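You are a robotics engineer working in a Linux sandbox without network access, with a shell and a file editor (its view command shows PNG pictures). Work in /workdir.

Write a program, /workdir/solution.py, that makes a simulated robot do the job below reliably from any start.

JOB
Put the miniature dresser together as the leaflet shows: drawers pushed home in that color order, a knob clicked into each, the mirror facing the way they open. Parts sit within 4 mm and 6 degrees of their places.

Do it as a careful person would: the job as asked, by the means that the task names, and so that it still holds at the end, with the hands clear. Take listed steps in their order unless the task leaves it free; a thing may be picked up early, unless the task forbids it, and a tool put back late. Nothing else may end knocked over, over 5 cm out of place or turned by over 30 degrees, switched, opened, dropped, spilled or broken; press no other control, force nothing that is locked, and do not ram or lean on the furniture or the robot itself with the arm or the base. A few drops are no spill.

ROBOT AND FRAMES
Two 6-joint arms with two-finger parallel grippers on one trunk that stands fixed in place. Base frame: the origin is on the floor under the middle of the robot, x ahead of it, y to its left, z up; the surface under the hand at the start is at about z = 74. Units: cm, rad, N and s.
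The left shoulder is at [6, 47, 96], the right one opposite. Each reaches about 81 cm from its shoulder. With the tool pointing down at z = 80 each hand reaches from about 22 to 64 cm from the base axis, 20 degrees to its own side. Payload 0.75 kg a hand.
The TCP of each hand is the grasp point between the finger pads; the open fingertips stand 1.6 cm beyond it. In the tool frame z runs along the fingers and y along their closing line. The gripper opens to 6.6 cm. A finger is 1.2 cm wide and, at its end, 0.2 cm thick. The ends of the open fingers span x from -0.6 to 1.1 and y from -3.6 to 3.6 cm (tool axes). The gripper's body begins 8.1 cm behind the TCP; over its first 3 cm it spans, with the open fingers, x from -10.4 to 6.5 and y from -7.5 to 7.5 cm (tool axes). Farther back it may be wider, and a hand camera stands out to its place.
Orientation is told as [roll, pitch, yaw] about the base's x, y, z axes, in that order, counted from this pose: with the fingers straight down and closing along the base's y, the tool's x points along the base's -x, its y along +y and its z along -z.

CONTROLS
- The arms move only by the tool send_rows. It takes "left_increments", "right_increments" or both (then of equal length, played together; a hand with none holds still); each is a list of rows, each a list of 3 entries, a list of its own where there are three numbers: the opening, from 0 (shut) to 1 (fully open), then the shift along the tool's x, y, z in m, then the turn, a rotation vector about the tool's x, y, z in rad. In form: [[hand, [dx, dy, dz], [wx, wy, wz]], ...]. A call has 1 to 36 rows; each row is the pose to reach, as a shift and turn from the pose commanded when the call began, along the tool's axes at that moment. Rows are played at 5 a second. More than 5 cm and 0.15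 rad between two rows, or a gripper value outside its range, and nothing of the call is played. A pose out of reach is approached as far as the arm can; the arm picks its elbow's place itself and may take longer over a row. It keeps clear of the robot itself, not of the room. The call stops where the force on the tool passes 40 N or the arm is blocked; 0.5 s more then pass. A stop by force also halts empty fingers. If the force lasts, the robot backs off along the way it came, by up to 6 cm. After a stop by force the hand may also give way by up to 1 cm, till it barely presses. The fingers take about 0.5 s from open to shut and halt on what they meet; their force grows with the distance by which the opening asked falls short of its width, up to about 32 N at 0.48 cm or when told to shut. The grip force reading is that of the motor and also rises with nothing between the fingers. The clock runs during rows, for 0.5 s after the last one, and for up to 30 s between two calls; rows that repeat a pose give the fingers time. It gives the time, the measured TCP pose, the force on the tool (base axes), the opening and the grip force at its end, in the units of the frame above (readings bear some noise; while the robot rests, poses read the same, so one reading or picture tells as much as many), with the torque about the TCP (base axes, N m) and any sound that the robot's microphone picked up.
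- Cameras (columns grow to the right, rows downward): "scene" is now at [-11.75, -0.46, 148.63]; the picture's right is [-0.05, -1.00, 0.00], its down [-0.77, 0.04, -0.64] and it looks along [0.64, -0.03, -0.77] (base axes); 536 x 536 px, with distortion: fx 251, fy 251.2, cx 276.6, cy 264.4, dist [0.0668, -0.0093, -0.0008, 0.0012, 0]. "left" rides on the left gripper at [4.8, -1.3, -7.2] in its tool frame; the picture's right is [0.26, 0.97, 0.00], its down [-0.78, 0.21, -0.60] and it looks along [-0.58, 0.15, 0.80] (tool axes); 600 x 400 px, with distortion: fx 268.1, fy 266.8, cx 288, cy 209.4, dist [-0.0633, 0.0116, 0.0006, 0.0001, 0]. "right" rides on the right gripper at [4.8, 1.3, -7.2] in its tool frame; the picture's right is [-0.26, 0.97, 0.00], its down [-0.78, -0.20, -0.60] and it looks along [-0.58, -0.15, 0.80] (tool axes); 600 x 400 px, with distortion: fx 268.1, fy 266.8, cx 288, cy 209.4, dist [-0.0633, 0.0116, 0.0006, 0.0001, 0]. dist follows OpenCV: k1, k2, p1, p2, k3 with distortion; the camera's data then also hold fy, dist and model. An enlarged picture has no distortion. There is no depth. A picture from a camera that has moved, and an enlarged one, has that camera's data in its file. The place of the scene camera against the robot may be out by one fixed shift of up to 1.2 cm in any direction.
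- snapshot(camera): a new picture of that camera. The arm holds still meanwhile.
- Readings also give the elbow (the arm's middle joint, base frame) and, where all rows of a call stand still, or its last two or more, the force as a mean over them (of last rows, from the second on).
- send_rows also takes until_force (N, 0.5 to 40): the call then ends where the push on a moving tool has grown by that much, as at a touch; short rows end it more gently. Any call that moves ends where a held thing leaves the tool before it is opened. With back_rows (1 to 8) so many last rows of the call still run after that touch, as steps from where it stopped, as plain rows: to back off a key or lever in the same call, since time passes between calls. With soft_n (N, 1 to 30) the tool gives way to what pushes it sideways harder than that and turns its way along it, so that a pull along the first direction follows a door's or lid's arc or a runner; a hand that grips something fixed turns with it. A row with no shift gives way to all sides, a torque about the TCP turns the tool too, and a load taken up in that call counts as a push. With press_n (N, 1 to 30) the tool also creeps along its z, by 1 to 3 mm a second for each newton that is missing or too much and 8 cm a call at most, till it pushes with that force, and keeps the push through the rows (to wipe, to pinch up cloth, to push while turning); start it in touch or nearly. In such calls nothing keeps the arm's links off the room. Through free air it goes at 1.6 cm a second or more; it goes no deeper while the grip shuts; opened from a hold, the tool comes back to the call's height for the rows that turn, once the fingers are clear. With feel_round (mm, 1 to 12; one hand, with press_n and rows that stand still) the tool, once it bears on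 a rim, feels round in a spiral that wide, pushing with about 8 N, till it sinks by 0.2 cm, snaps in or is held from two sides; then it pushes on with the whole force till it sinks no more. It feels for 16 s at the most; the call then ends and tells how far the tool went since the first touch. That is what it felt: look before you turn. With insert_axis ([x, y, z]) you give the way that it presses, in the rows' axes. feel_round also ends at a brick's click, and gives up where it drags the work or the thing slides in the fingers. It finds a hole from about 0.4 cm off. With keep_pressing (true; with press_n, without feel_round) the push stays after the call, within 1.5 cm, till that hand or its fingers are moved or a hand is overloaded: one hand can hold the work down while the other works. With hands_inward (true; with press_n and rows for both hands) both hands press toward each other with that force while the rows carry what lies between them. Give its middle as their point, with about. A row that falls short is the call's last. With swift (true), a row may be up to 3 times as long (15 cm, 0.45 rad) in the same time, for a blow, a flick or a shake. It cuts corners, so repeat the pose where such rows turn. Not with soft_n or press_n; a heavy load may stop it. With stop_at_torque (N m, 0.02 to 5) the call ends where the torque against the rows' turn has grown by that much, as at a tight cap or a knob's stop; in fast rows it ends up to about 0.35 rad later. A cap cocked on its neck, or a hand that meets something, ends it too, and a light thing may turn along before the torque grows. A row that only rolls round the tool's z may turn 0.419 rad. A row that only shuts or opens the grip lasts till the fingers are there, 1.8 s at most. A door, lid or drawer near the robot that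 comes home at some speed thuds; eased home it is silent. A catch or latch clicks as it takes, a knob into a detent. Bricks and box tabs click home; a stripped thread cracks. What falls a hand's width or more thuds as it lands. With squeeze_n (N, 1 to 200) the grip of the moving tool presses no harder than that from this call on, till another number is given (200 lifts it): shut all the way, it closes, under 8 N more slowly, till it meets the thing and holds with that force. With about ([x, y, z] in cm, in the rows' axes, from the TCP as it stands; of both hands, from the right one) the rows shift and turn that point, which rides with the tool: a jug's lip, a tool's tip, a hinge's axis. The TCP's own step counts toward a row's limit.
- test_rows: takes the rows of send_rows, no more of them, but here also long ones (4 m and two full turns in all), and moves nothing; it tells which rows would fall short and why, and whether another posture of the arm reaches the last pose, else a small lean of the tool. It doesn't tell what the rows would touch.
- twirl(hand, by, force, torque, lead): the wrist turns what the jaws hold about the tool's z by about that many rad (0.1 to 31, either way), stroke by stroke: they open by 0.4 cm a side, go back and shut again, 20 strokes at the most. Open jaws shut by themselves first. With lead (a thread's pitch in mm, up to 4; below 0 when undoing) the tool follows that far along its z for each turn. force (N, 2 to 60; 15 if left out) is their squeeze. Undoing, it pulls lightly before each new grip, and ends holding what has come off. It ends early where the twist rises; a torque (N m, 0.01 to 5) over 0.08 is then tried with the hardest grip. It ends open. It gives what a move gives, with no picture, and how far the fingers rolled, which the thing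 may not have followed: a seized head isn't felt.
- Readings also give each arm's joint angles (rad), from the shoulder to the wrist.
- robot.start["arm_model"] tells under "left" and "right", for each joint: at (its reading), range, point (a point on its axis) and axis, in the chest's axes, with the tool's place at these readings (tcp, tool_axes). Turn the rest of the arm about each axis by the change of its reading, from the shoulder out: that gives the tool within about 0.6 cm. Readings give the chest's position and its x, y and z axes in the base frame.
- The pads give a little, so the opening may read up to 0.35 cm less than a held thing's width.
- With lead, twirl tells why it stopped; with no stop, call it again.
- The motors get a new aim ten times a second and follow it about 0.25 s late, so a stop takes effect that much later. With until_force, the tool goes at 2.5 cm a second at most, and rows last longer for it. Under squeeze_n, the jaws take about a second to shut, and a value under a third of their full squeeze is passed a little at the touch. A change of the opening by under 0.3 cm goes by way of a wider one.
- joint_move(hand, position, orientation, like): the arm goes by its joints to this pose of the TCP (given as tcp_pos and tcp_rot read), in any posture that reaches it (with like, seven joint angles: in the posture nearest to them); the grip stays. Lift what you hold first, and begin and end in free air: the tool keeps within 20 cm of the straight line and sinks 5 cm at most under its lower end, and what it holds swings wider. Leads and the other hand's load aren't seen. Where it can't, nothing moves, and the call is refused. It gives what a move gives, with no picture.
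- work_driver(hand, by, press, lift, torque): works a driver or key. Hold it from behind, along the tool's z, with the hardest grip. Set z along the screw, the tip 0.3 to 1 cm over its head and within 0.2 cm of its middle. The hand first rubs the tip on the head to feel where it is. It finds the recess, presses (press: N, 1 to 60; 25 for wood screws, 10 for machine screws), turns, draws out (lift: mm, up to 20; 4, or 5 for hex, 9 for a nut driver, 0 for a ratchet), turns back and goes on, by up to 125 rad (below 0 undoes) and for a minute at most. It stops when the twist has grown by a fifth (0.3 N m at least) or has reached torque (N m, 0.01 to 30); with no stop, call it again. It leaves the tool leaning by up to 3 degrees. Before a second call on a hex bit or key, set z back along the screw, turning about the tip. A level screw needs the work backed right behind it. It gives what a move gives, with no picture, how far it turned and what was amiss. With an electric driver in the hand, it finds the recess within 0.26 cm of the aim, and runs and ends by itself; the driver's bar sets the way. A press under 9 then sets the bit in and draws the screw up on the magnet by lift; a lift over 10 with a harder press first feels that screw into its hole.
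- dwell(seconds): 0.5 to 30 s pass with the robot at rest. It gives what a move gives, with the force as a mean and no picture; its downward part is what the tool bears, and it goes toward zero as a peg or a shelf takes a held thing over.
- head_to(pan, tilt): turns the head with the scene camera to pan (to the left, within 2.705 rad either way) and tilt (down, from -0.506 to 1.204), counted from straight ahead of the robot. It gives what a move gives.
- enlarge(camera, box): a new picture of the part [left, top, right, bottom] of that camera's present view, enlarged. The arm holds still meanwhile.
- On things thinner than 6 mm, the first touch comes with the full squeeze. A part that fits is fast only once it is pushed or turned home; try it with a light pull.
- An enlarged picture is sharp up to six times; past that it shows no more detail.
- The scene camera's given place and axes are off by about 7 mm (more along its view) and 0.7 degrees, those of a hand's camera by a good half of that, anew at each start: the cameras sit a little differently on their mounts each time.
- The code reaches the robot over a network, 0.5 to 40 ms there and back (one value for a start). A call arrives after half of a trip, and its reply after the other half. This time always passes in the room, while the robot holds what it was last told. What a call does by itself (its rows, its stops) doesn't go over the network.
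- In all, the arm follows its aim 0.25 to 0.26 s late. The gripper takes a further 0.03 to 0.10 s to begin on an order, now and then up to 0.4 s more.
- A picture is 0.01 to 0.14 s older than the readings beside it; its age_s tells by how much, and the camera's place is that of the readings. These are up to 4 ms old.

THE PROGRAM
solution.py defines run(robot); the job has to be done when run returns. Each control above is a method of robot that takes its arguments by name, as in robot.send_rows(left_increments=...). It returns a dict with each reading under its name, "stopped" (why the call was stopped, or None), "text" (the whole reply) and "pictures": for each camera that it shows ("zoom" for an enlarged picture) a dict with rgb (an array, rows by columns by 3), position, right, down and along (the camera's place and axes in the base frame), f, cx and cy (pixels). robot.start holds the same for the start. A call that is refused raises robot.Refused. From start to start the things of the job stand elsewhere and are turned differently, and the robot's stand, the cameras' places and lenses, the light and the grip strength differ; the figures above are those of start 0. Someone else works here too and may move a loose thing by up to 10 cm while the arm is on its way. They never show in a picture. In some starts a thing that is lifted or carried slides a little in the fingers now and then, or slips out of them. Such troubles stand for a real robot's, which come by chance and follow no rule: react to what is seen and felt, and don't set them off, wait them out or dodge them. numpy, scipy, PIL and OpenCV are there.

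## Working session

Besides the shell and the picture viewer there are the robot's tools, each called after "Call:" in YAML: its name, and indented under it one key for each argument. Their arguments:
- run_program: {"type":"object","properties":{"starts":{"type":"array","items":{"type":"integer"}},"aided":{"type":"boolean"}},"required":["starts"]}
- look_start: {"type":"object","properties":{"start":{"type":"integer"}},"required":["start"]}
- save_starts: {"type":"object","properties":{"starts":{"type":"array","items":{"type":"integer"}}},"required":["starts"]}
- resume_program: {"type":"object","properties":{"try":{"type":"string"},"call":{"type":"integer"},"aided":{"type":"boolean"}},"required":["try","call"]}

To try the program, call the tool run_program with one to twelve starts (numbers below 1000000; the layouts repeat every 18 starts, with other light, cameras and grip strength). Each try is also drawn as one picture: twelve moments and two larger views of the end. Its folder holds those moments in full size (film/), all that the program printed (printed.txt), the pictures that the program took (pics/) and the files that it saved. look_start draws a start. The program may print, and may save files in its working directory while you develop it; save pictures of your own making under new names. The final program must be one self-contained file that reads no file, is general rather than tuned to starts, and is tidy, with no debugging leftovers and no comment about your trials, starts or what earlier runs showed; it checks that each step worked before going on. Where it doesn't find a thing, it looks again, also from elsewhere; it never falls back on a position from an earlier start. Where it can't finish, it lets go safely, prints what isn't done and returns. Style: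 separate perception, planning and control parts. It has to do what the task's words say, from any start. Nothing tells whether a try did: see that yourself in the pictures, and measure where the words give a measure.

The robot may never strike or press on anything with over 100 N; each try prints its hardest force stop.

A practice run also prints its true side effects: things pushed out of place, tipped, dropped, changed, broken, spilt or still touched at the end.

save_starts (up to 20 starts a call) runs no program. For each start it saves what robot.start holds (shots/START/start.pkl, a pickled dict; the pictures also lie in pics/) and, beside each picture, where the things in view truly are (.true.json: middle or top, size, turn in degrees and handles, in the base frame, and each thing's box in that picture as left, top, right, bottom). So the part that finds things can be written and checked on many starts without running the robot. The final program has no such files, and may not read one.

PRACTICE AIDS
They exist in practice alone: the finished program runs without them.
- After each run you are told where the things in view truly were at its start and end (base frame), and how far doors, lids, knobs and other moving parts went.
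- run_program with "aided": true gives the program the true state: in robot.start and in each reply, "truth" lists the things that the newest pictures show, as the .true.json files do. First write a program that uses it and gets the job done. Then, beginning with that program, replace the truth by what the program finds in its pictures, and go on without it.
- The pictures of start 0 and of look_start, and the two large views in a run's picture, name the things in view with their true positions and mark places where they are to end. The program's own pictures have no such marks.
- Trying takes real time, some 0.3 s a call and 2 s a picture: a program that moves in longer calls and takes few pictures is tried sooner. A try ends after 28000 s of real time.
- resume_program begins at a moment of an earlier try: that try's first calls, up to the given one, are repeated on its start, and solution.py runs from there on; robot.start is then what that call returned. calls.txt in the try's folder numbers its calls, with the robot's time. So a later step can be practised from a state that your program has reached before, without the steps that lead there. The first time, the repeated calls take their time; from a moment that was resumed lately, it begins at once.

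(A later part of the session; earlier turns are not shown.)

```bash
cd /workdir && cat src/g_skills.py
```

```text
# ======================================================================================
# Control: taking, carrying and fitting parts
# ======================================================================================

class Worker:
    """The skills that the job is made of. Each one checks its result and raises a Setback if that is wrong."""

    PARK = (26.0, 41.0, 110.0)

    def __init__(self, robot):
        self.scene = Scene()
        self.arms = [Arm(robot, side) for side in ("left", "right")]
        self.eyes = Eyes(robot, self.scene, self.arms)
        self.setbacks = 0

    def other(self, arm):
        return self.arms[arm is self.arms[0]]

    def space(self, arm, width=None, part=None, tool=None, ignore=()):
        """The room for an arm that holds what it holds now, or else this part with the tool at this pose."""
        part = part or arm.held
        carried = self.scene.family(part) if part else []
        load = apply(inverse(arm.tool if tool is None else tool), skin(carried)) if carried else None
        bodies = [body for body in self.scene.solids() if body not in carried and body not in ignore]
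        return Space(arm.model, bodies, max(arm.width, arm.opening) if width is None else width, self.other(arm).balls(), load)

    def travel(self, arm, posture):
        path = self.space(arm).route(arm.q, posture, (2.5, 1.3, 0.6, 0.0))
        if path is None:
            raise Setback(f"no free way for the {arm.side} arm")
        arm.refuge = None
        arm.follow(path[1:])

    def go(self, arm, tool):
        posture, reached = arm.model.solve(tool)
        if not reached:
            raise Setback(f"a pose is out of the {arm.side} arm's reach")
        self.travel(arm, posture)

    def park(self, arm):
        posture = arm.motors.solve(pose(TOOL_DOWN, np.multiply(self.PARK, (1, -arm.motors.sign, 1))))[0]
        if np.abs(posture - arm.q).max() > 0.08:
            self.travel(arm, posture)

    def survey(self):
        for arm in self.arms:
            self.park(arm)
        self.eyes.survey()

    def get_ready(self):
        self.eyes.face_bench()
        for arm in self.arms:
            arm.synchronise()
        self.survey()

    def calibrate(self, arm):
        """Look at the things on this arm's side from some postures, each time the least certain one."""
        middles = np.array([body.middle for body in self.scene.anchors() if body.shape.radius > 3])
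        target = middles[np.argsort(middles[:, 1] * arm.model.sign)[:5]].mean(0)
        ready, seen, tried = False, 0, []
        for _ in range(10):
            ready = ready or self.eyes.find_fingers(arm)
            seen += ready and self.eyes.look(arm) is not None
            if seen >= 4:
                return self.park(arm)
            tried.append(arm.q)
            postures = viewpoints(self.space(arm), arm.mount, target, (24, 30))[:120]
            worth = [math.sqrt(np.trace(arm.model.covariance(q)[3:, 3:])) * min(1, np.abs(q - tried).max(1).min())
                     / (4 + norm(q - arm.q)) for q in postures]
            self.travel(arm, postures[np.argmax(worth)])
        raise Setback(f"the {arm.side} hand's camera does not make out the parts")

    def look_around(self, spots, enough, views):
        """Search these spots of the bench with the hands' cameras, the largest patch first, till `enough` holds."""
        for _ in range(views):
            if enough() or len(spots) < 3:
                return
            near = np.linalg.norm(spots[:, None] - spots, axis=2) < 9
            patch = near[near.sum(1).argmax()]
            options = [(arm, posture, spots_shown(self.scene, arm.model.tool(posture) @ arm.mount, spots)) for arm in self.arms if not arm.held
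                       for posture in viewpoints(self.space(arm), arm.mount, spots[patch].mean(0), (22, 30))[:40]]
            if options:
                arm, posture, shown = max(options, key=lambda option: option[2].sum())
                with suppress(Setback):
                    self.park(self.other(arm))
                    self.travel(arm, posture)
                    self.eyes.search_by_hand(arm)
                patch = shown if shown.sum() > 2 else patch
            spots = spots[~patch]

    def look_behind(self, enough):
        """Search where the scene camera cannot see."""
        spots = self.scene.open_spots()
        self.look_around(spots[~self.scene.in_sight(self.eyes.camera.world[:3, 3], spots)], enough, 6)

    def seek(self, parts):
        """Make sure that the place of one of these parts is known, and give those of which it is."""
        def found():
            return [part for part in parts if part in self.scene.known]

        if not found():
            self.survey()
            self.look_behind(found)
            self.look_around(self.scene.open_spots(), found, 8)
        if not found():
            raise Setback(f"the {parts[0].name} is not to be found")
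        return found()

    def recover(self):
        """After a setback: come clear of the work, keep hold of a light part, and look at everything anew."""
        for arm in self.arms:
            with suppress(Setback):
                if arm.held:
                    self.check_hold(arm)
            if arm.held is self.scene.carcass:
                arm.refuge = shift(z=TABLE - apply(arm.held.world, CARCASS.hull)[:, 2].min()) @ arm.tool
                arm.withdraw()
                self.let_go(arm)
            elif arm.grip and not arm.held:
                self.open_up(arm)
            arm.withdraw()
            arm.synchronise()
        self.survey()

    def leave_off(self):
        """Put back what the hands hold, and bring them clear."""
        for arm in self.arms:
            if part := arm.held:
                self.put(self.plan(part, self.stops(part)))
            self.park(arm)

    # ---- taking and setting down

    def stops(self, part, site=None, cramped=False):
        """Where a part can be put down for a while. After setbacks more places are tried."""
        places = free_seats(self.scene, part)
        if part.shape in (SHELF, MIRROR):
            return places
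        return places + free_places(self.scene, part, self.setbacks, site, 250 if cramped or self.setbacks > 1 else 70, cramped)

    def plan(self, part, goals, stops=(), lift=3.0):
        """The best move for which the arm has room on the way."""
        holding = [arm for arm in self.arms if arm.held is part]
        if holding:
            planner = MovePlanner(self.scene, holding, part, [Grip(inverse(part.local), holding[0].width, holding[0].grip.opening, 0)])
            moves = itertools.chain(planner.onward(goals, True), planner.onward(stops, False))
        else:
            moves = MovePlanner(self.scene, self.arms, part).moves(goals, stops, lift, self.setbacks)
        for move in itertools.islice(moves, 40):
            arm, tool = move.arm, move.start @ move.grip.tool
            space = self.space(arm, move.grip.width, part, tool, [self.scene.bench] * (part is self.scene.carcass))
            if part is self.scene.carcass:
                way = swing(space, part.shape.hull, move.grip, move.start, move.end)
            else:
                ends = arm.model.solve(np.array([shift(z=lift) @ tool, move.place.lift @ move.end @ move.grip.tool]))[0]
                way = space.route(*ends)
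            if way is not None:
                return move
        raise NoPlan(f"no way to move the {part.name}")

    def sight(self, arm, part, shifts=0.5, yaw=4, close=None):
        """Measure a resting part's place with the hand's camera. A knob that this does not bear out is sought anew."""
        if self.eyes.look(arm, [sliding(part, shifts, yaw)], close) is None:
            if part.shape is KNOB:
                self.scene.forget(part)
            raise Setback(f"the {part.name} is not where it was thought to be")

    def in_hand(self, arm, scale=1.0):
        """The freedom of a part between the pads, where it may also have slid or swung."""
        down = -arm.tool[2, :3] * (1, 0, 1)
        jumps = [(*slide, 0, 0, 0) for slide in (0.7 * down, 1.4 * down, 0.7 * Z, -0.7 * Z)] + [(0, 0, 0, 0, swing, 0) for swing in (12, -12, 24, -24, 36, -36)]
        return Freedom(arm.held, np.array([0.25, 0.05, 0.25]) * scale, np.array([1.5, 4, 1.5]) * scale, arm.tool, apply(arm.tool, PINCH), jumps=jumps)

    def pinch(self, arm, part, grip, base):
        """Close the fingers on a part, which is or rides on a base that rests on the bench."""
        arm.opening = grip.opening
        self.go(arm, part.world @ grip.tool @ shift(z=-BACK_OFF))
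        self.sight(arm, base)
        if gap(arm.tool, part.world @ grip.tool @ shift(z=-BACK_OFF))[0] > 0.4:
            arm.straight(part.world @ grip.tool @ shift(z=0.7 - BACK_OFF))
            self.sight(arm, base, 0.2, 2)
        arm.refuge, tool = arm.tool, part.world @ grip.tool
        arm.failed_grips.append(tool)
        arm.straight(tool, 1.2)
        if gap(arm.tool, tool)[0] > 1.0:
            raise Setback(f"the hand is held up on its way to the {part.name}")
        arm.set_fingers(0)
        arm.grip, arm.pinched = grip, arm.width
        if not max(grip.width - 0.4, grip.width / 3) < arm.width < 1.1 * grip.width + 0.3:
            raise Setback(f"the fingers missed the {part.name}")
        arm.failed_grips.pop()

    def take(self, part, move):
        arm, grip = move.arm, move.grip
        part.put(move.start)
        self.park(self.other(arm))
        self.pinch(arm, part, grip, part)
        error = difference(inverse(arm.tool) @ part.world @ grip.tool, np.eye(4)) * (1, 0, 1, 0, 1, 0)
        arm.held, arm.refuge = part, shift(z=3) @ arm.tool
        part.parent, part.local = arm.hand, moved(np.eye(4), error) @ inverse(grip.tool)

    def check_hold(self, arm):
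        if arm.width < max(arm.pinched - 1.0, 0.4 * arm.pinched):
            part, arm.held, arm.servos.load = arm.held, None, 0.0
            self.scene.forget(part)
            raise Setback(f"the {part.name} slipped out of the fingers")

    def carry(self, arm, move, lift=3.0):
        """Lift the held part and bring it over its place."""
        arm.straight(shift(z=lift) @ arm.tool, 1.2)
        self.check_hold(arm)
        self.go(arm, move.place.lift @ move.end @ inverse(arm.held.local))
        arm.refuge = arm.tool
        self.check_hold(arm)

    def open_up(self, arm):
        arm.set_fingers(arm.grip.opening)
        arm.grip, arm.refuge = None, arm.tool @ shift(z=-BACK_OFF)
        arm.withdraw(1.5)

    def let_go(self, arm, parent=None):
        part, arm.held, arm.servos.load = arm.held, None, 0.0
        part.attach(parent)
        self.open_up(arm)
        return part

    def lower(self, arm, world, press=0.15):
        """Bring the held part straight to a pose, and the aim a little farther down."""
        arm.straight(shift(z=-press) @ world @ inverse(arm.held.local), 0.8, free=False)

    def room_for_hand(self, arm, poses, bodies):
        """How far the open hand would be from these bodies with the held part at these poses."""
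        postures = arm.model.solve(np.array(poses) @ inverse(arm.held.local))[0]
        rooms = Space(arm.model, [body for body in bodies if not body.under(arm.hand)], arm.grip.opening).clearance(postures)
        return np.where(np.isfinite(strain(arm.model, postures, 0.1)), rooms, -np.inf)

    def check_room(self, arm, poses, bodies, least):
        if self.room_for_hand(arm, poses, bodies).min() < least:
            raise Setback(f"the {arm.held.name} has shifted in the fingers")

    def set_down(self, arm, move):
        self.eyes.look(arm, [self.in_hand(arm)], None if arm.held.shape is KNOB else apply(arm.held.world, arm.held.shape.hull))
        self.check_room(arm, [move.end], self.scene.solids(), -0.35)
        self.lower(arm, move.end)
        part = self.let_go(arm)
        part.put(settled(part.shape, move.end))
        with suppress(Setback):
            self.sight(arm, part)

    def swing_carcass(self, arm, move):
        carcass = arm.held
        arm.servos.load = 0.35 + 0.04 * (len(self.scene.family(carcass)) - 1)
        arm.model.loosen(2)
        space = self.space(arm, ignore=[self.scene.bench])
        poses = swing(space, carcass.shape.hull, move.grip, carcass.world, move.end)
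        if poses is None:
            raise Setback("no room to turn the carcass")
        arm.through(poses @ inverse(carcass.local))
        self.check_hold(arm)
        for scale in (1.5, 0.4):
            self.eyes.look(arm, [self.in_hand(arm, scale)], close=apply(carcass.world, carcass.shape.hull))
            swung = turn_vector(carcass.local @ move.grip.tool)[1]
            if abs(swung) > 0.12:
                self.rock_down(arm, move.end, swung)
                break
            arm.straight(shift(z=1.0) @ move.end @ inverse(carcass.local), 0.8, free=False)
        self.lower(arm, move.end, 0.3)
        self.let_go(arm).put(move.end)
        self.sight(arm, carcass, 0.7, 4, apply(carcass.world, carcass.shape.hull))

    def rock_down(self, arm, end, swung):
        """Set down a part that has swung in the pinch: first its lowest corner, then roll it over that so that it swings back."""
        part = arm.held
        part.local = shift(*PINCH) @ spin(Y, -swung) @ shift(*-PINCH) @ part.local
        tool, corners = end @ inverse(part.local), apply(end, part.shape.hull)
        turns = [turn(tool[:3, 1] * angle) for angle in np.linspace(swung, 0, math.ceil(abs(swung) / 0.04) + 1)]
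        lever = apply(tool, PINCH) - corners[(corners @ turns[0][2]).argmin()]
        tools = [shift(*(rotation @ lever - lever - 0.15 * Z)) @ tool for rotation in turns]
        arm.through(line(arm.tool, shift(z=0.8) @ tools[0], 0.8) + tools, free=False)

    def fetch(self, part, goals, stops=(), lift=3.0):
        """Take the part in a grip that suits one of the goals, after changes of grip at the stops if need be."""
        for _ in range(4):
            self.seek([part])
            move = self.plan(part, goals, stops, lift)
            if move.arm.held is not part:
                self.take(part, move)
            if move.last:
                return move
            self.put(move)
            self.survey()
        raise Setback(f"too many changes of grip on the {part.name}")

    def put(self, move):
        arm, base = move.arm, move.place.base
        if arm.held is self.scene.carcass:
            return self.swing_carcass(arm, move)
        self.carry(arm, move)
        if base is None:
            return self.set_down(arm, move)
        seat = Seat(base, inverse(base.world) @ move.place.world, arm.held.shape, move.twin)
        self.enter(arm, seat)
        self.press_home(arm, seat, press=0.1)
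        self.let_go(arm).put(seat.pose(0))

    # ---- fitting parts together

    def sight_seat(self, arm, seat, scale=1.0):
        """Measure the held part against its seat."""
        part = arm.held
        around = np.vstack([apply(world, part.shape.hull) for world in (part.world, seat.pose(0))])
        wide = np.vstack([around, apply(seat.base.world, seat.base.shape.hull)]) if part.shape.radius < 6 else around
        freedoms = [self.in_hand(arm, scale), sliding(seat.base, 0.3 * scale, 2 * scale, 0.04, 0.6)]
        if seat.frame.parent is not seat.base:
            freedoms.append(Freedom(seat.frame.parent, (0.08, 0.08, 0.04), 0.3, seat.base.world))
        if self.eyes.look(arm, freedoms, wide, around if part.shape is KNOB else None) is None:
            raise Setback(f"the {part.name} and its seat are not where they were thought to be")
        return seat.offset(part)

    def guide(self, arm, seat, way):
        """Lead the held part through poses, or offsets from its seat, in touch with other things."""
        poses = np.array([seat.pose(*step) if isinstance(step, tuple) else step for step in way])
        return arm.through(shift(*seat.allowance) @ poses @ inverse(arm.held.local), free=False)

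    def align(self, arm, seat, offsets):
        """Bring the held part near to a pose before its seat, and measure it there."""
        part = arm.held
        for k in range(3):
            self.sight_seat(arm, seat, 0.3 if k else 1.0)
            aim = seat.pose(*offsets)
            if gap(aim @ seat.tip, part.world @ seat.tip)[0] < 0.45:
                return
            self.check_room(arm, [aim], self.scene.family(seat.base), -0.6)
            self.guide(arm, seat, line(part.world, aim, 0.5, 0.03))

    def steer(self, arm, seat, offsets):
        """Run the held part up to a pose before its seat. If the readings show a miss, back off and allow for it."""
        part, aim = arm.held, seat.pose(*offsets)
        for k in range(4):
            if k:
                self.guide(arm, seat, [seat.pose(offsets[0] + height, *offsets[1:]) for height in (0.3, 0.7)])
            self.guide(arm, seat, line(part.world, aim, 0.25, 0.02))
            miss = ((part.world - aim) @ seat.tip)[:3, 3]
            miss -= seat.out * (seat.out @ miss)
            if norm(miss) < 0.08 or k == 3:
                return
            seat.allowance -= 0.8 * miss * min(1, 0.25 / norm(miss))

    def advance(self, arm, seat, way, point):
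        """Lead the held part along a way, and see whether this point along its width is then inside.

        A knob that is inside hides its peg, so it is judged by how far the hand has got.
        """
        self.guide(arm, seat, way)
        seat.allowance *= 0
        if arm.held.shape is KNOB:
            return seat.offset(arm.held)[2] < seat.inside + 0.1
        with suppress(Setback):
            offset = self.sight_seat(arm, seat, 0.5)
            return offset[2] - point * offset[4] < seat.inside

    def enter(self, arm, seat):
        """Get the held part's tip into the mouth of its seat."""
        part = arm.held
        for attempt in range(len(seat.AIMS)):
            far, near, stages = seat.way_in(attempt)
            self.align(arm, seat, far)
            last, needed = (seat.release + 0.45, 0.1) if seat.release else (0, -0.3)
            self.check_room(arm, [seat.pose(far[0]), seat.pose(last)], self.scene.family(seat.base), needed)
            self.steer(arm, seat, near)
            if all(self.advance(arm, seat, *stage) for stage in stages):
                return
            self.guide(arm, seat, line(part.world, shift(*(2.0 * seat.out)) @ part.world, 0.5))
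        raise Setback(f"the {part.name} does not go in")

    def press_home(self, arm, seat, height=0.0, press=0.5):
        """Slide the held part down to a height over its seat, and put the aim a little lower."""
        now = seat.offset(arm.held)[2]
        self.guide(arm, seat, [(h,) for h in np.r_[np.arange(now - 0.5, height + 0.5, -0.7), np.arange(min(now, height + 0.5), height - press, -0.2), height - press]])
        if press:
            self.guide(arm, seat, [(height,)])

    def bring(self, part, base, local, barred_arms=()):
        """Take a part and bring it before its seat on the base."""
        move = self.fetch(part, [Seat(base, local, part.shape).place(barred_arms)], self.stops(part))
        self.carry(move.arm, move)
        return move.arm, Seat(base, local, part.shape, move.twin)

    def put_aside(self, part, site):
        """Bring a drawer or a knob off the site. If few grips can take it, more places have to be tried."""
        if part.parent is None and np.isinf(MovePlanner(self.scene, self.arms, part).effort()):
            raise NoPlan(f"no way to take the {part.name}")
        try:
            move = self.fetch(part, self.stops(part, site), self.stops(part))
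        except NoPlan:
            move = self.fetch(part, self.stops(part, site, True), self.stops(part))
        self.put(move)

    def fit(self, part, base, local):
        """Take a part, put it into its seat on the base and let go."""
        arm, seat = self.bring(part, base, local)
        self.enter(arm, seat)
        self.press_home(arm, seat)
        if self.sight_seat(arm, seat, 0.5)[2] > HOME:
            raise Setback(f"the {part.name} does not go home")
        self.let_go(arm, base).local = local

    def start_drawer(self, drawer):
        """Put a drawer into its bay as far as the fingers allow, and let go."""
        local = self.scene.bays[drawer]
        arm, seat = self.bring(drawer, self.scene.carcass, local)
        self.enter(arm, seat)
        heights = np.arange(seat.release + 0.3, 2.9, -0.1)
        room = self.room_for_hand(arm, [seat.pose(height) for height in heights], self.scene.family(seat.base))
        self.press_home(arm, seat, heights[max(0, np.minimum.accumulate(room > 0.2).sum() - 1)], 0.0)
        height = self.sight_seat(arm, seat, 0.5)[2]
        if height > seat.release + 0.5:
            raise Setback(f"the {drawer.name} drawer sticks")
        droop = np.interp(height, (3.6, 4.0, 5.6), (0, 0.13, 0.19))
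        self.let_go(arm, seat.base).local = local @ shift(z=-2) @ spin(X, droop) @ shift(0, -height, 2)

    def sight_drawer(self, arm, drawer, seat, spread):
        """How far a drawer stands out of its bay."""
        carcass = seat.base
        loose = Freedom(drawer, (0.1, spread, 0.12), (0.3 + 3 * spread, 0.3, 0.5 + spread), carcass.world)
        if self.eyes.look(arm, [loose, sliding(carcass, 0.3, 2)], apply(carcass.world, CARCASS.hull)) is None:
            raise Setback(f"the {drawer.name} drawer is not where it was thought to be")
        return seat.offset(drawer)[2]

    def face_front(self, part):
        """Bring the shut fingers of one hand before a shelf or a drawer that stands out."""
        seat = Seat(self.scene.carcass, self.scene.bays[part], part.shape)
        height = seat.offset(part)[2] + 2.5
        planner = MovePlanner(self.scene, self.arms, part, pokes_of(part.shape))
        planner.others = [body for body in planner.others if body not in self.scene.bays or not body.under(seat.base)]
        pokes = planner.touches(Place(seat.pose(0), height, 0, seat.out))
        if not pokes:
            raise NoPlan(f"no way to push the {part.name}")
        arm, poke = pokes[self.setbacks % len(pokes)]
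        self.park(self.other(arm))
        arm.opening = 0.0
        self.go(arm, seat.pose(height) @ poke.tool)
        arm.refuge = arm.tool
        return arm, poke, seat

    def shove(self, arm, poke, seat, height, wiggle):
        """Push a part in from this height, with a wiggle at the end so that its front does not catch.

        The dresser leans a little under the push. It is let back slowly, so that nothing in it slides out.
        """
        way = [seat.pose(h, 0, -0.12 * max(h - 2.5, 0)) for h in np.arange(height + 1.0, 1.3, -0.5)]
        way += [seat.pose(h, wiggle * (1, 1, -1, -1)[k % 4]) for k, h in enumerate(np.arange(1.3, -0.45, -0.1))]
        way += [seat.pose(h) for h in np.r_[-0.45, np.arange(-0.45, 1.3, 0.1), 1.6, 2.2, 3.0]]
        arm.straight(way[0] @ poke.tool)
        arm.through(np.array(way) @ poke.tool, free=False)

    def push_shelf(self, shelf):
        """Push a shelf back that has slid out. The next survey shows whether that is enough."""
        arm, poke, seat = self.face_front(shelf)
        self.sight(arm, seat.base, 0.3, 2, apply(seat.base.world, CARCASS.hull))
        self.shove(arm, poke, seat, seat.offset(shelf)[2], 0.0)
        shelf.local = seat.frame.local

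    def push_drawer(self, drawer):
        arm, poke, seat = self.face_front(drawer)
        height = self.sight_drawer(arm, drawer, seat, 0.5)
        for wiggle in (0.1, 0.25, 0.35):
            self.shove(arm, poke, seat, height, wiggle)
            drawer.local = seat.frame.local @ shift(y=-0.3)
            height = self.sight_drawer(arm, drawer, seat, 0.4)
            if height < HOME:
                drawer.local = seat.frame.local
                return
        raise Setback(f"the {drawer.name} drawer does not go home")

    def holds(self, arm):
        """The grips by which an arm can hold the dresser's top, best first."""
        top = self.scene.top
        return [grip for _, grip in MovePlanner(self.scene, [arm], top, boss_grips([0, -1.2, 1.2, -2.4, 2.4])).touches(Place(top.world, 0.5))]

    def steady(self, arm):
        """Hold the dresser by its top and press it onto the bench."""
        top, beside = self.scene.top, Space(arm.model, [], 4.2, self.other(arm).balls())
        for room, grip in itertools.product((2.0, 0.3), self.holds(arm)):
            if beside.clearance(arm.model.solve((top.world @ grip.tool)[None])[0])[0] > room:
                self.pinch(arm, top, grip, self.scene.carcass)
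                return arm.straight(shift(z=-0.5) @ arm.tool, 0.3, free=False)
        raise Setback("no room to hold the dresser")

    def click_in(self, knob, drawer):
        """Press a knob into a drawer till it snaps, while the other hand holds the dresser."""
        arm, seat = self.bring(knob, drawer, KNOB_SEAT, [arm for arm in self.arms if not self.holds(self.other(arm))])
        helper, snaps = self.other(arm), arm.snaps
        self.steady(helper)
        self.enter(arm, seat)
        for height in np.arange(-0.3, -2.0, -0.3):
            if arm.snaps > snaps or self.guide(arm, seat, [(height + 0.15,), (height,)]):
                break
        arm.follow([arm.q], free=False)
        if arm.snaps == snaps:
            raise Setback(f"the knob does not click into the {drawer.name} drawer")
        self.let_go(arm, drawer).local = seat.frame.local
        self.open_up(helper)
```

```bash
cd /workdir && cat src/h_job.py; cat dev/build.py; cat dev/tail.py
```

```text
# ======================================================================================
# The job
# ======================================================================================

class Job:
    """The steps of the leaflet. The scene tells which of them are done, so each can be begun again after a setback."""

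    MOST_SETBACKS, MOST_ROUNDS = 6, 4

    def __init__(self, robot):
        self.robot, self.worker = robot, Worker(robot)
        self.scene, self.site, self.rounds = self.worker.scene, None, []

    def steps(self):
        """For each step: its name, whether it is done, and what does it."""
        scene, carcass = self.scene, self.scene.carcass
        shelved, topped = [shelf.under(carcass) for shelf in scene.shelves], scene.top.under(carcass)
        steps = [("get ready", self.site is not None, self.get_ready),
                 ("lay the carcass down", all(shelved) or self.carcass_at(Site.lying, 2.5), self.lay_down)]
        steps += [(f"fit shelf {k + 1}", done, partial(self.fit_shelf, k)) for k, done in enumerate(shelved)]
        steps.append(("stand the carcass up", topped or self.carcass_at(Site.standing, 3.0), self.stand_up))
        steps += [(f"push shelf {k + 1} home", scene.home(shelf), partial(self.push_shelf, shelf)) for k, shelf in enumerate(scene.shelves)]
        steps.append(("fit the top", topped, self.fit_top))
        steps += [(f"fit the {drawer.name} drawer", scene.home(drawer), partial(self.fit_drawer, drawer)) for drawer in scene.drawers]
        for k in (3, 2):
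            name = f"make sure of shelf {k}"
            steps.append((name, name in self.rounds, partial(self.push_shelf, scene.shelves[k - 1])))
        for drawer in reversed(scene.drawers):
            steps.append((f"fit the {drawer.name} drawer's knob", any(knob.under(drawer) for knob in scene.knobs), partial(self.fit_knob, drawer)))
        return steps + [("fit the mirror", scene.mirror.under(carcass), self.fit_mirror)]

    def carcass_at(self, place, reach):
        if self.site is None or self.scene.carcass not in self.scene.loose():
            return False
        distance, angle = gap(self.scene.carcass.world, place(self.site))
        return distance < reach and angle < 0.3

    def get_ready(self):
        worker = self.worker
        worker.get_ready()
        if self.scene.rack not in self.scene.known:
            raise Setback("the rack of parts is not to be found")
        for arm in worker.arms:
            worker.calibrate(arm)
        worker.look_behind(lambda: not self.scene.missing())
        worker.seek([self.scene.carcass])
        self.site = Site.choose(self.scene, worker.arms)
        if self.site is None:
            raise Setback("there is no room on the bench")

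    def clear_site(self):
        """Move what is in the way and can be moved now."""
        worker, scene, stuck, moves = self.worker, self.scene, [], []
        while True:
            held = [arm.held for arm in worker.arms if arm.held in scene.drawers + scene.knobs]
            blockers = held or [part for part in self.site.blockers(scene, worker.arms) if part not in stuck and moves.count(part) < 2]
            if not blockers:
                return
            try:
                worker.put_aside(blockers[0], self.site)
            except NoPlan:
                if held:
                    raise
                stuck.append(blockers[0])
            else:
                worker.survey()
                stuck, moves = [], moves + blockers[:1]

    def move_carcass(self, goals):
        self.clear_site()
        site = self.site
        stops = [Place(site.standing(site.x + along, yaw), 2.0) for along in (9, 14, 19) for yaw in np.radians(range(-150, 181, 30))]
        self.worker.put(self.worker.fetch(self.scene.carcass, goals, stops, 2.0))

    def lay_down(self):
        self.move_carcass([Place(self.site.lying(), 2.0)])

    def stand_up(self):
        site = self.site
        self.move_carcass([Place(site.standing(site.STAND_X + x, yaw), 2.0, abs(x) + 6 * abs(yaw)) for x in (0, -1, 1) for yaw in (0, -0.17, 0.17)])

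    def fit_shelf(self, index):
        self.worker.fit(self.scene.shelves[index], self.scene.carcass, SHELF_SEATS[index])

    def push_shelf(self, shelf):
        with suppress(NoPlan):
            self.worker.push_shelf(shelf)

    def fit_top(self):
        self.worker.fit(self.scene.top, self.scene.carcass, TOP_SEAT)

    def fit_drawer(self, drawer):
        if not drawer.under(self.scene.carcass):
            self.worker.start_drawer(drawer)
        self.worker.push_drawer(drawer)

    def fit_knob(self, drawer):
        worker, scene = self.worker, self.scene
        knobs = [arm.held for arm in worker.arms if arm.held] or worker.seek([knob for knob in scene.knobs if not knob.under(scene.carcass)])
        place = Seat(drawer, KNOB_SEAT, KNOB).place()
        planners = [MovePlanner(scene, worker.arms, knob) for knob in knobs]
        knob = min(planners, key=lambda planner: min(planner.effort(place), planner.effort() + 20)).part
        worker.click_in(knob, drawer)

    def fit_mirror(self):
        self.worker.fit(self.scene.mirror, self.scene.carcass, MIRROR_SEAT)

    def attempt(self, name, step):
        """Do one step, or else count a setback."""
        worker = self.worker
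        try:
            if worker.setbacks and self.site is not None:
                worker.recover()
            if self.next_step()[0] == name:
                step()
                self.rounds.append(name)
                worker.survey()
                worker.setbacks = 0
        except (Setback, self.robot.Refused) as setback:
            worker.setbacks += 1
            print(f"{name}: {setback}")

    def next_step(self):
        """The first step that is not done. One that has come undone again and again is passed over."""
        return next(((name, step) for name, done, step in self.steps() if not done and self.rounds.count(name) < self.MOST_ROUNDS), (None, None))

    def run(self):
        for _ in range(90):
            name, step = self.next_step()
            if name is None or self.worker.setbacks > self.MOST_SETBACKS:
                break
            self.attempt(name, step)
        left = [name for name, done, _ in self.steps() if not done]
        if left:
            with suppress(Setback, self.robot.Refused):
                self.worker.recover()
            with suppress(Setback, self.robot.Refused):
                self.worker.leave_off()
        print("Not done: " + "; ".join(left) if left else "The dresser is together.")


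def run(robot):
    Job(robot).run()
# usage: build.py final | build.py [stop=N] [from=RUN:STEP] [exp=file]
import sys,glob,base64,pickle
src=''.join(open(f).read() for f in sorted(glob.glob('/workdir/src/*.py')))
if sys.argv[1:]!=['final']:
    o=dict(a.split('=') for a in sys.argv[1:]); DEV={'quiet':1}
    if 'stop' in o: DEV['stop']=int(o['stop'])
    if 'from' in o:
        r,k=o['from'].split(':'); d=glob.glob('/workdir/runs/'+r+'*')[0]; b=open(f'{d}/c{int(k):02d}.pk','rb').read()
        DEV.update(state=base64.b64encode(b).decode(),first=int(o.get('first',k))); print('resume',d.split('/')[-1],'call',pickle.loads(b)[0])
    src+=open('/workdir/dev/tail.py').read()+'DEV = %r\n'%DEV
    if 'exp' in o: src+=open(o['exp']).read()
compile(src,'solution.py','exec'); open('/workdir/solution.py','w').write(src)


# ================= DEV TAIL =================
import sys, pickle, io, time, base64, traceback, zlib
np.set_printoptions(precision=2, suppress=True, linewidth=170)
_G = globals()
_print = print
def print(*a, **k):
    with open('trace.txt', 'a') as f: _print(*a, file=f)
    if not str(a[0]).startswith('  ') and not (str(a[0]).startswith('== ') and DEV.get('quiet') and not str(a[0]).startswith('== end')): _print(*a)
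def _ids():
    d = {}
    for k, v in _G.items():
        if isinstance(v, Shape) or (isinstance(v, type) and v.__module__ == Shape.__module__): d[id(v)] = k
    for i, v in enumerate(DRAWERS): d[id(v)] = 'DRAWERS[%d]' % i
    for i, v in FINGERS.items(): d[id(v)] = 'FINGERS[%d]' % i
    return d
def dumps(obj, pictures=False):
    ids = _ids()
    class P(pickle.Pickler):
        def persistent_id(self, o):
            if isinstance(o, Proxy): return '_ROBOT'
            if not pictures and isinstance(o, np.ndarray) and o.ndim == 3 and o.dtype == np.uint8 and o.shape[0] > 100: return 'np.zeros(%s,np.uint8)' % (o.shape,)
            if isinstance(o, View): return 'None'
            return ids.get(id(o))
    f = io.BytesIO(); P(f).dump(obj); return zlib.compress(f.getvalue(), 1)
def loads(b):
    class U(pickle.Unpickler):
        def persistent_load(self, k): return eval(k, _G)
    return U(io.BytesIO(zlib.decompress(b))).load()
_ROBOT = None

class Proxy:
    def __init__(s, robot, n=0):
        s.robot, s.n, s.start, s.Refused, s.t, s.truth, s.pics, s.log = robot, n, robot.start, robot.Refused, 0, None, 0, []
    def __getattr__(s, name):
        def call(**k):
            r = getattr(s.robot, name)(**k); s.n += 1; s.t = r.get('t', s.t); s.last = r
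            if r.get('truth'): s.truth = r['truth']
            s.log.append((s.n, name, k, {a: b for a, b in r.items() if a not in ('pictures', 'arm_model')}))
            if any('out of reach' in a for a in r): print('   #%d REACH' % s.n, [b for a, b in r.items() if 'out of reach' in a])
            if r.get('stopped'): print('   #%d STOP %s' % (s.n, r['stopped']))
            for l in r.get('text', '').split('\n'):
                if l and name not in ('enlarge', 'snapshot') and not l.startswith(('t:', 'left', 'right', 'chest', 'head', 'stopped', 'truth', 'stops so far')): print('   #%d TEXT' % s.n, l[:200])
            return r
        return call
def draw(view, bodies, scenery, sc=1, gain=1.3):
    im = cv2.resize(np.clip(view.image[..., ::-1] * gain, 0, 255).astype(np.uint8), None, fx=sc, fy=sc, interpolation=cv2.INTER_CUBIC)
    for b in bodies:
        o = Outline(view, b, scenery)
        if not len(o.edge): continue
        o.measure(4); q = (np.minimum(o.strength / .5, 1) * np.exp(-.5 * (o.found / 1.2) ** 2)).max(1)
        for p, n, l, g in zip(o.pixels, o.across, o.length, q):
            t = n[::-1] * (1, -1) * l * .3; f = lambda v: tuple(int(x) for x in ((v + .5) * sc - .5) * 16)
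            cv2.line(im, f(p - t), f(p + t), (0, 255, 0) if g > .45 else (255, 0, 255), 1, cv2.LINE_AA, 4)
    return im
def where(b):
    w = b.world
    return '%s %s z%s x%s' % (b.name, b.middle.round(1), w[:3, 2].round(2), w[:3, 0].round(2))
def wrap_method(cls, name, before=None, after=None):
    f = getattr(cls, name)
    def g(self, *a, **k):
        c = before(self, *a, **k) if before else None
        r = f(self, *a, **k)
        if after: after(self, r, c, *a, **k)
        return r
    setattr(cls, name, g)
_RAW = []
def _view_after(self, r, c, picture, *a, **k): _RAW.append(picture)
wrap_method(View, '__init__', None, _view_after)
def _look_before(self, arm, freedoms=(), *a, **k):
    _RAW.clear(); return dumps((_JOB, arm, freedoms, a, k)), arm.tool.copy(), time.time(), [f.node.world for f in freedoms]
def _look_after(self, fit, c, arm, freedoms=(), *a, **k):
    n = _ROBOT.n; d = difference(arm.tool, c[1])
    s = '   #%d look %s %s hand %.2f %.1f' % (n, arm.side[0], 'FAIL' if fit is None else ' '.join('%.2f/%d' % fit.match(view=v) for v in fit.views), norm(d[:3]), np.degrees(norm(d[3:])))
    for f, w in zip(freedoms, c[3]):
        g = gap(f.node.local, f.prior); s += ' | %s q%.2f %.2f %.1f' % (f.node.name, (quality(fit, *self.scene.family(f.node)) or -1) if fit and f.node.shape else 0, g[0], np.degrees(g[1]))
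    print(s, ' %.1fs' % (time.time() - c[2]), 'WIDE' * bool(fit and freedoms and fit.freedoms[1].root[0, 0] > 1.1 * freedoms[0].root[0, 0]))
    raw = list(_RAW)
    open('l%04d.pk' % n, 'wb').write(pickle.dumps((c[0], [dict(p, rgb=cv2.imencode('.jpg', np.asarray(p['rgb']), [1, 97])[1]) for p in raw], _ROBOT.truth)))
    views = fit.views if fit else [View(p, cam) for p, cam in zip(raw, (arm.camera, self.camera))]
    ims = [draw(v, self.scene.anchors(), self.scenery()) for v in views]
    cv2.imwrite('l%04d.jpg' % n, np.hstack([cv2.resize(i, (i.shape[1] * 400 // i.shape[0], 400), interpolation=cv2.INTER_AREA) for i in ims]))
wrap_method(Eyes, 'look', _look_before, _look_after)
_PANO = []
wrap_method(Eyes, 'panorama', None, lambda self, r, c: _PANO.append(r))
def _survey_before(self): _RAW.clear(); return dumps(_JOB), {b: b.world for b in self.scene.known}, time.time()
def _survey_after(self, r, c):
    n, S = _ROBOT.n, self.scene; v = _PANO.pop()
    open('s%04d.pk' % n, 'wb').write(pickle.dumps((c[0], [dict(p, rgb=cv2.imencode('.jpg', np.asarray(p['rgb']), [1, 97])[1]) for p in _RAW], _ROBOT.truth)))
    cv2.imwrite('s%04d.jpg' % n, draw(v, S.anchors(), self.scenery()))
    print('   #%d survey missing %s moved %s %.1fs' % (n, [p.name for p in S.parts if p not in S.known],
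          [(p.name, round(norm(p.world[:3, 3] - c[1][p][:3, 3]), 1)) for p in S.loose() if p in c[1] and norm(p.world[:3, 3] - c[1][p][:3, 3]) > .4], time.time() - c[2]))
wrap_method(Eyes, 'survey', _survey_before, _survey_after)
def _plan_after(self, m, c, part, *a, **k):
    t = m.start @ m.grip.tool; e = m.end @ m.grip.tool
    print('   plan %s %s last=%s from %s along %s to %s along %s cam %s %.1fs' % (part.name, m.arm.side, m.last, t[:3, 3].round(0), t[:3, 2], e[:3, 3].round(0), e[:3, 2], e[:3, 0], time.time() - c))
wrap_method(Worker, 'plan', lambda *a, **k: time.time(), _plan_after)
wrap_method(Eyes, 'find_fingers', None, lambda self, r, c, arm: print('   #%d mount %s %s' % (_ROBOT.n, r, difference(arm.camera.local, arm.mount)[:3])))
def _front_after(self, r, c, view, robot):
    print('   #%d front %s' % (_ROBOT.n, ['%s %.2f' % (p.name, b[1, 3] - p.local[1, 3]) for p, b in self.bays.items() if p.under(self.carcass) and not self.home(p)]))
    cv2.imwrite('f%04d.jpg' % _ROBOT.n, draw(view, self.family(self.carcass), self.known + robot))
wrap_method(Scene, 'check_front', None, _front_after)
wrap_method(Arm, 'set_fingers', None, lambda self, r, c, *a, **k: print('   #%d fingers %s -> %.2f' % (_ROBOT.n, a, self.width)))
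def _off(seat, part): return seat.offset(part) * [1, 1, 1, 57, 57, 57]
def _true(name): return [(t['centre'], t['yaw'], t['tilt']) for t in _ROBOT.truth or () if name in t['name']]
wrap_method(Worker, 'sight_seat', None, lambda self, r, c, arm, seat, *a, **k: print('        seen', _off(seat, arm.held)))
for _m in ('guide',):
    wrap_method(Worker, _m, None, lambda self, r, c, arm, seat, *a, _m=_m, **k: print('   #%d %s' % (_ROBOT.n, _m), _off(seat, arm.held), arm.reply[arm.side + '_ft_force'], 'w%.2f' % arm.width))
def _confirm_after(self, r, c, part):
    print('   #%d confirm %.2f -> %.2f %s' % (_ROBOT.n, sys._getframe(2).f_locals['score'], r, where(part)))
    cv2.imwrite('k%04d.jpg' % _ROBOT.n, draw(View(_RAW[-1], self.view.camera), [part], self.scenery + [part]))
wrap_method(Search, 'confirm', None, _confirm_after)
wrap_method(Scene, 'remember', None, lambda self, r, c, part: print('   #%d found %s' % (_ROBOT.n, where(part))))
_SERVO = []
wrap_method(Arm, 'play', lambda self, aims, **k: (self.q.copy(), self.aim.copy()), lambda self, r, c, aims, **k: _SERVO.append((_ROBOT.n, self.side, c[0], c[1], np.array(aims), self.q.copy(), self.servos.load, r, self.reply[self.side + '_ft_force'])))
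_FAILS = []
def checkpoint(job, index):
    open('c%02d.pk' % index, 'wb').write(pickle.dumps((_ROBOT.n, dumps(job))))
    pickle.dump((_SERVO, _ROBOT.log), open('log.pkl', 'wb'))
def run(robot):
    global _ROBOT, _JOB
    if DEV.get('state'):
        n, blob = pickle.loads(base64.b64decode(DEV['state'])); _ROBOT = Proxy(robot, n); _JOB = loads(blob)
    else:
        _ROBOT = Proxy(robot); _JOB = Job(_ROBOT)
    t0 = time.time()
    try:
        if 'experiment' in _G: return experiment(_JOB)
        attempt = Job.attempt
        def logged(job, name, step):
            i = [n for n, _, _ in job.steps()].index(name)
            if i >= DEV.get('stop', 99) or time.time() - t0 > DEV.get('limit', 6000): raise KeyboardInterrupt
            if not job.worker.setbacks: checkpoint(job, i)
            else: checkpoint(job, 50 + len(_FAILS)); _FAILS.append(i)
            print('== %d %s  #%d t=%.0f real=%.0f%s' % (i, name, _ROBOT.n, _ROBOT.t, time.time() - t0, ' c%d' % (49 + len(_FAILS)) if job.worker.setbacks else ''))
            attempt(job, name, step)
        Job.attempt = logged
        _JOB.run()
    except KeyboardInterrupt:
        pass
    except Exception:
        print(traceback.format_exc(limit=-4)[-900:])
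    finally:
        checkpoint(_JOB, 99); print('== end #%d t=%.0f real=%.0f' % (_ROBOT.n, _ROBOT.t, time.time() - t0))
```

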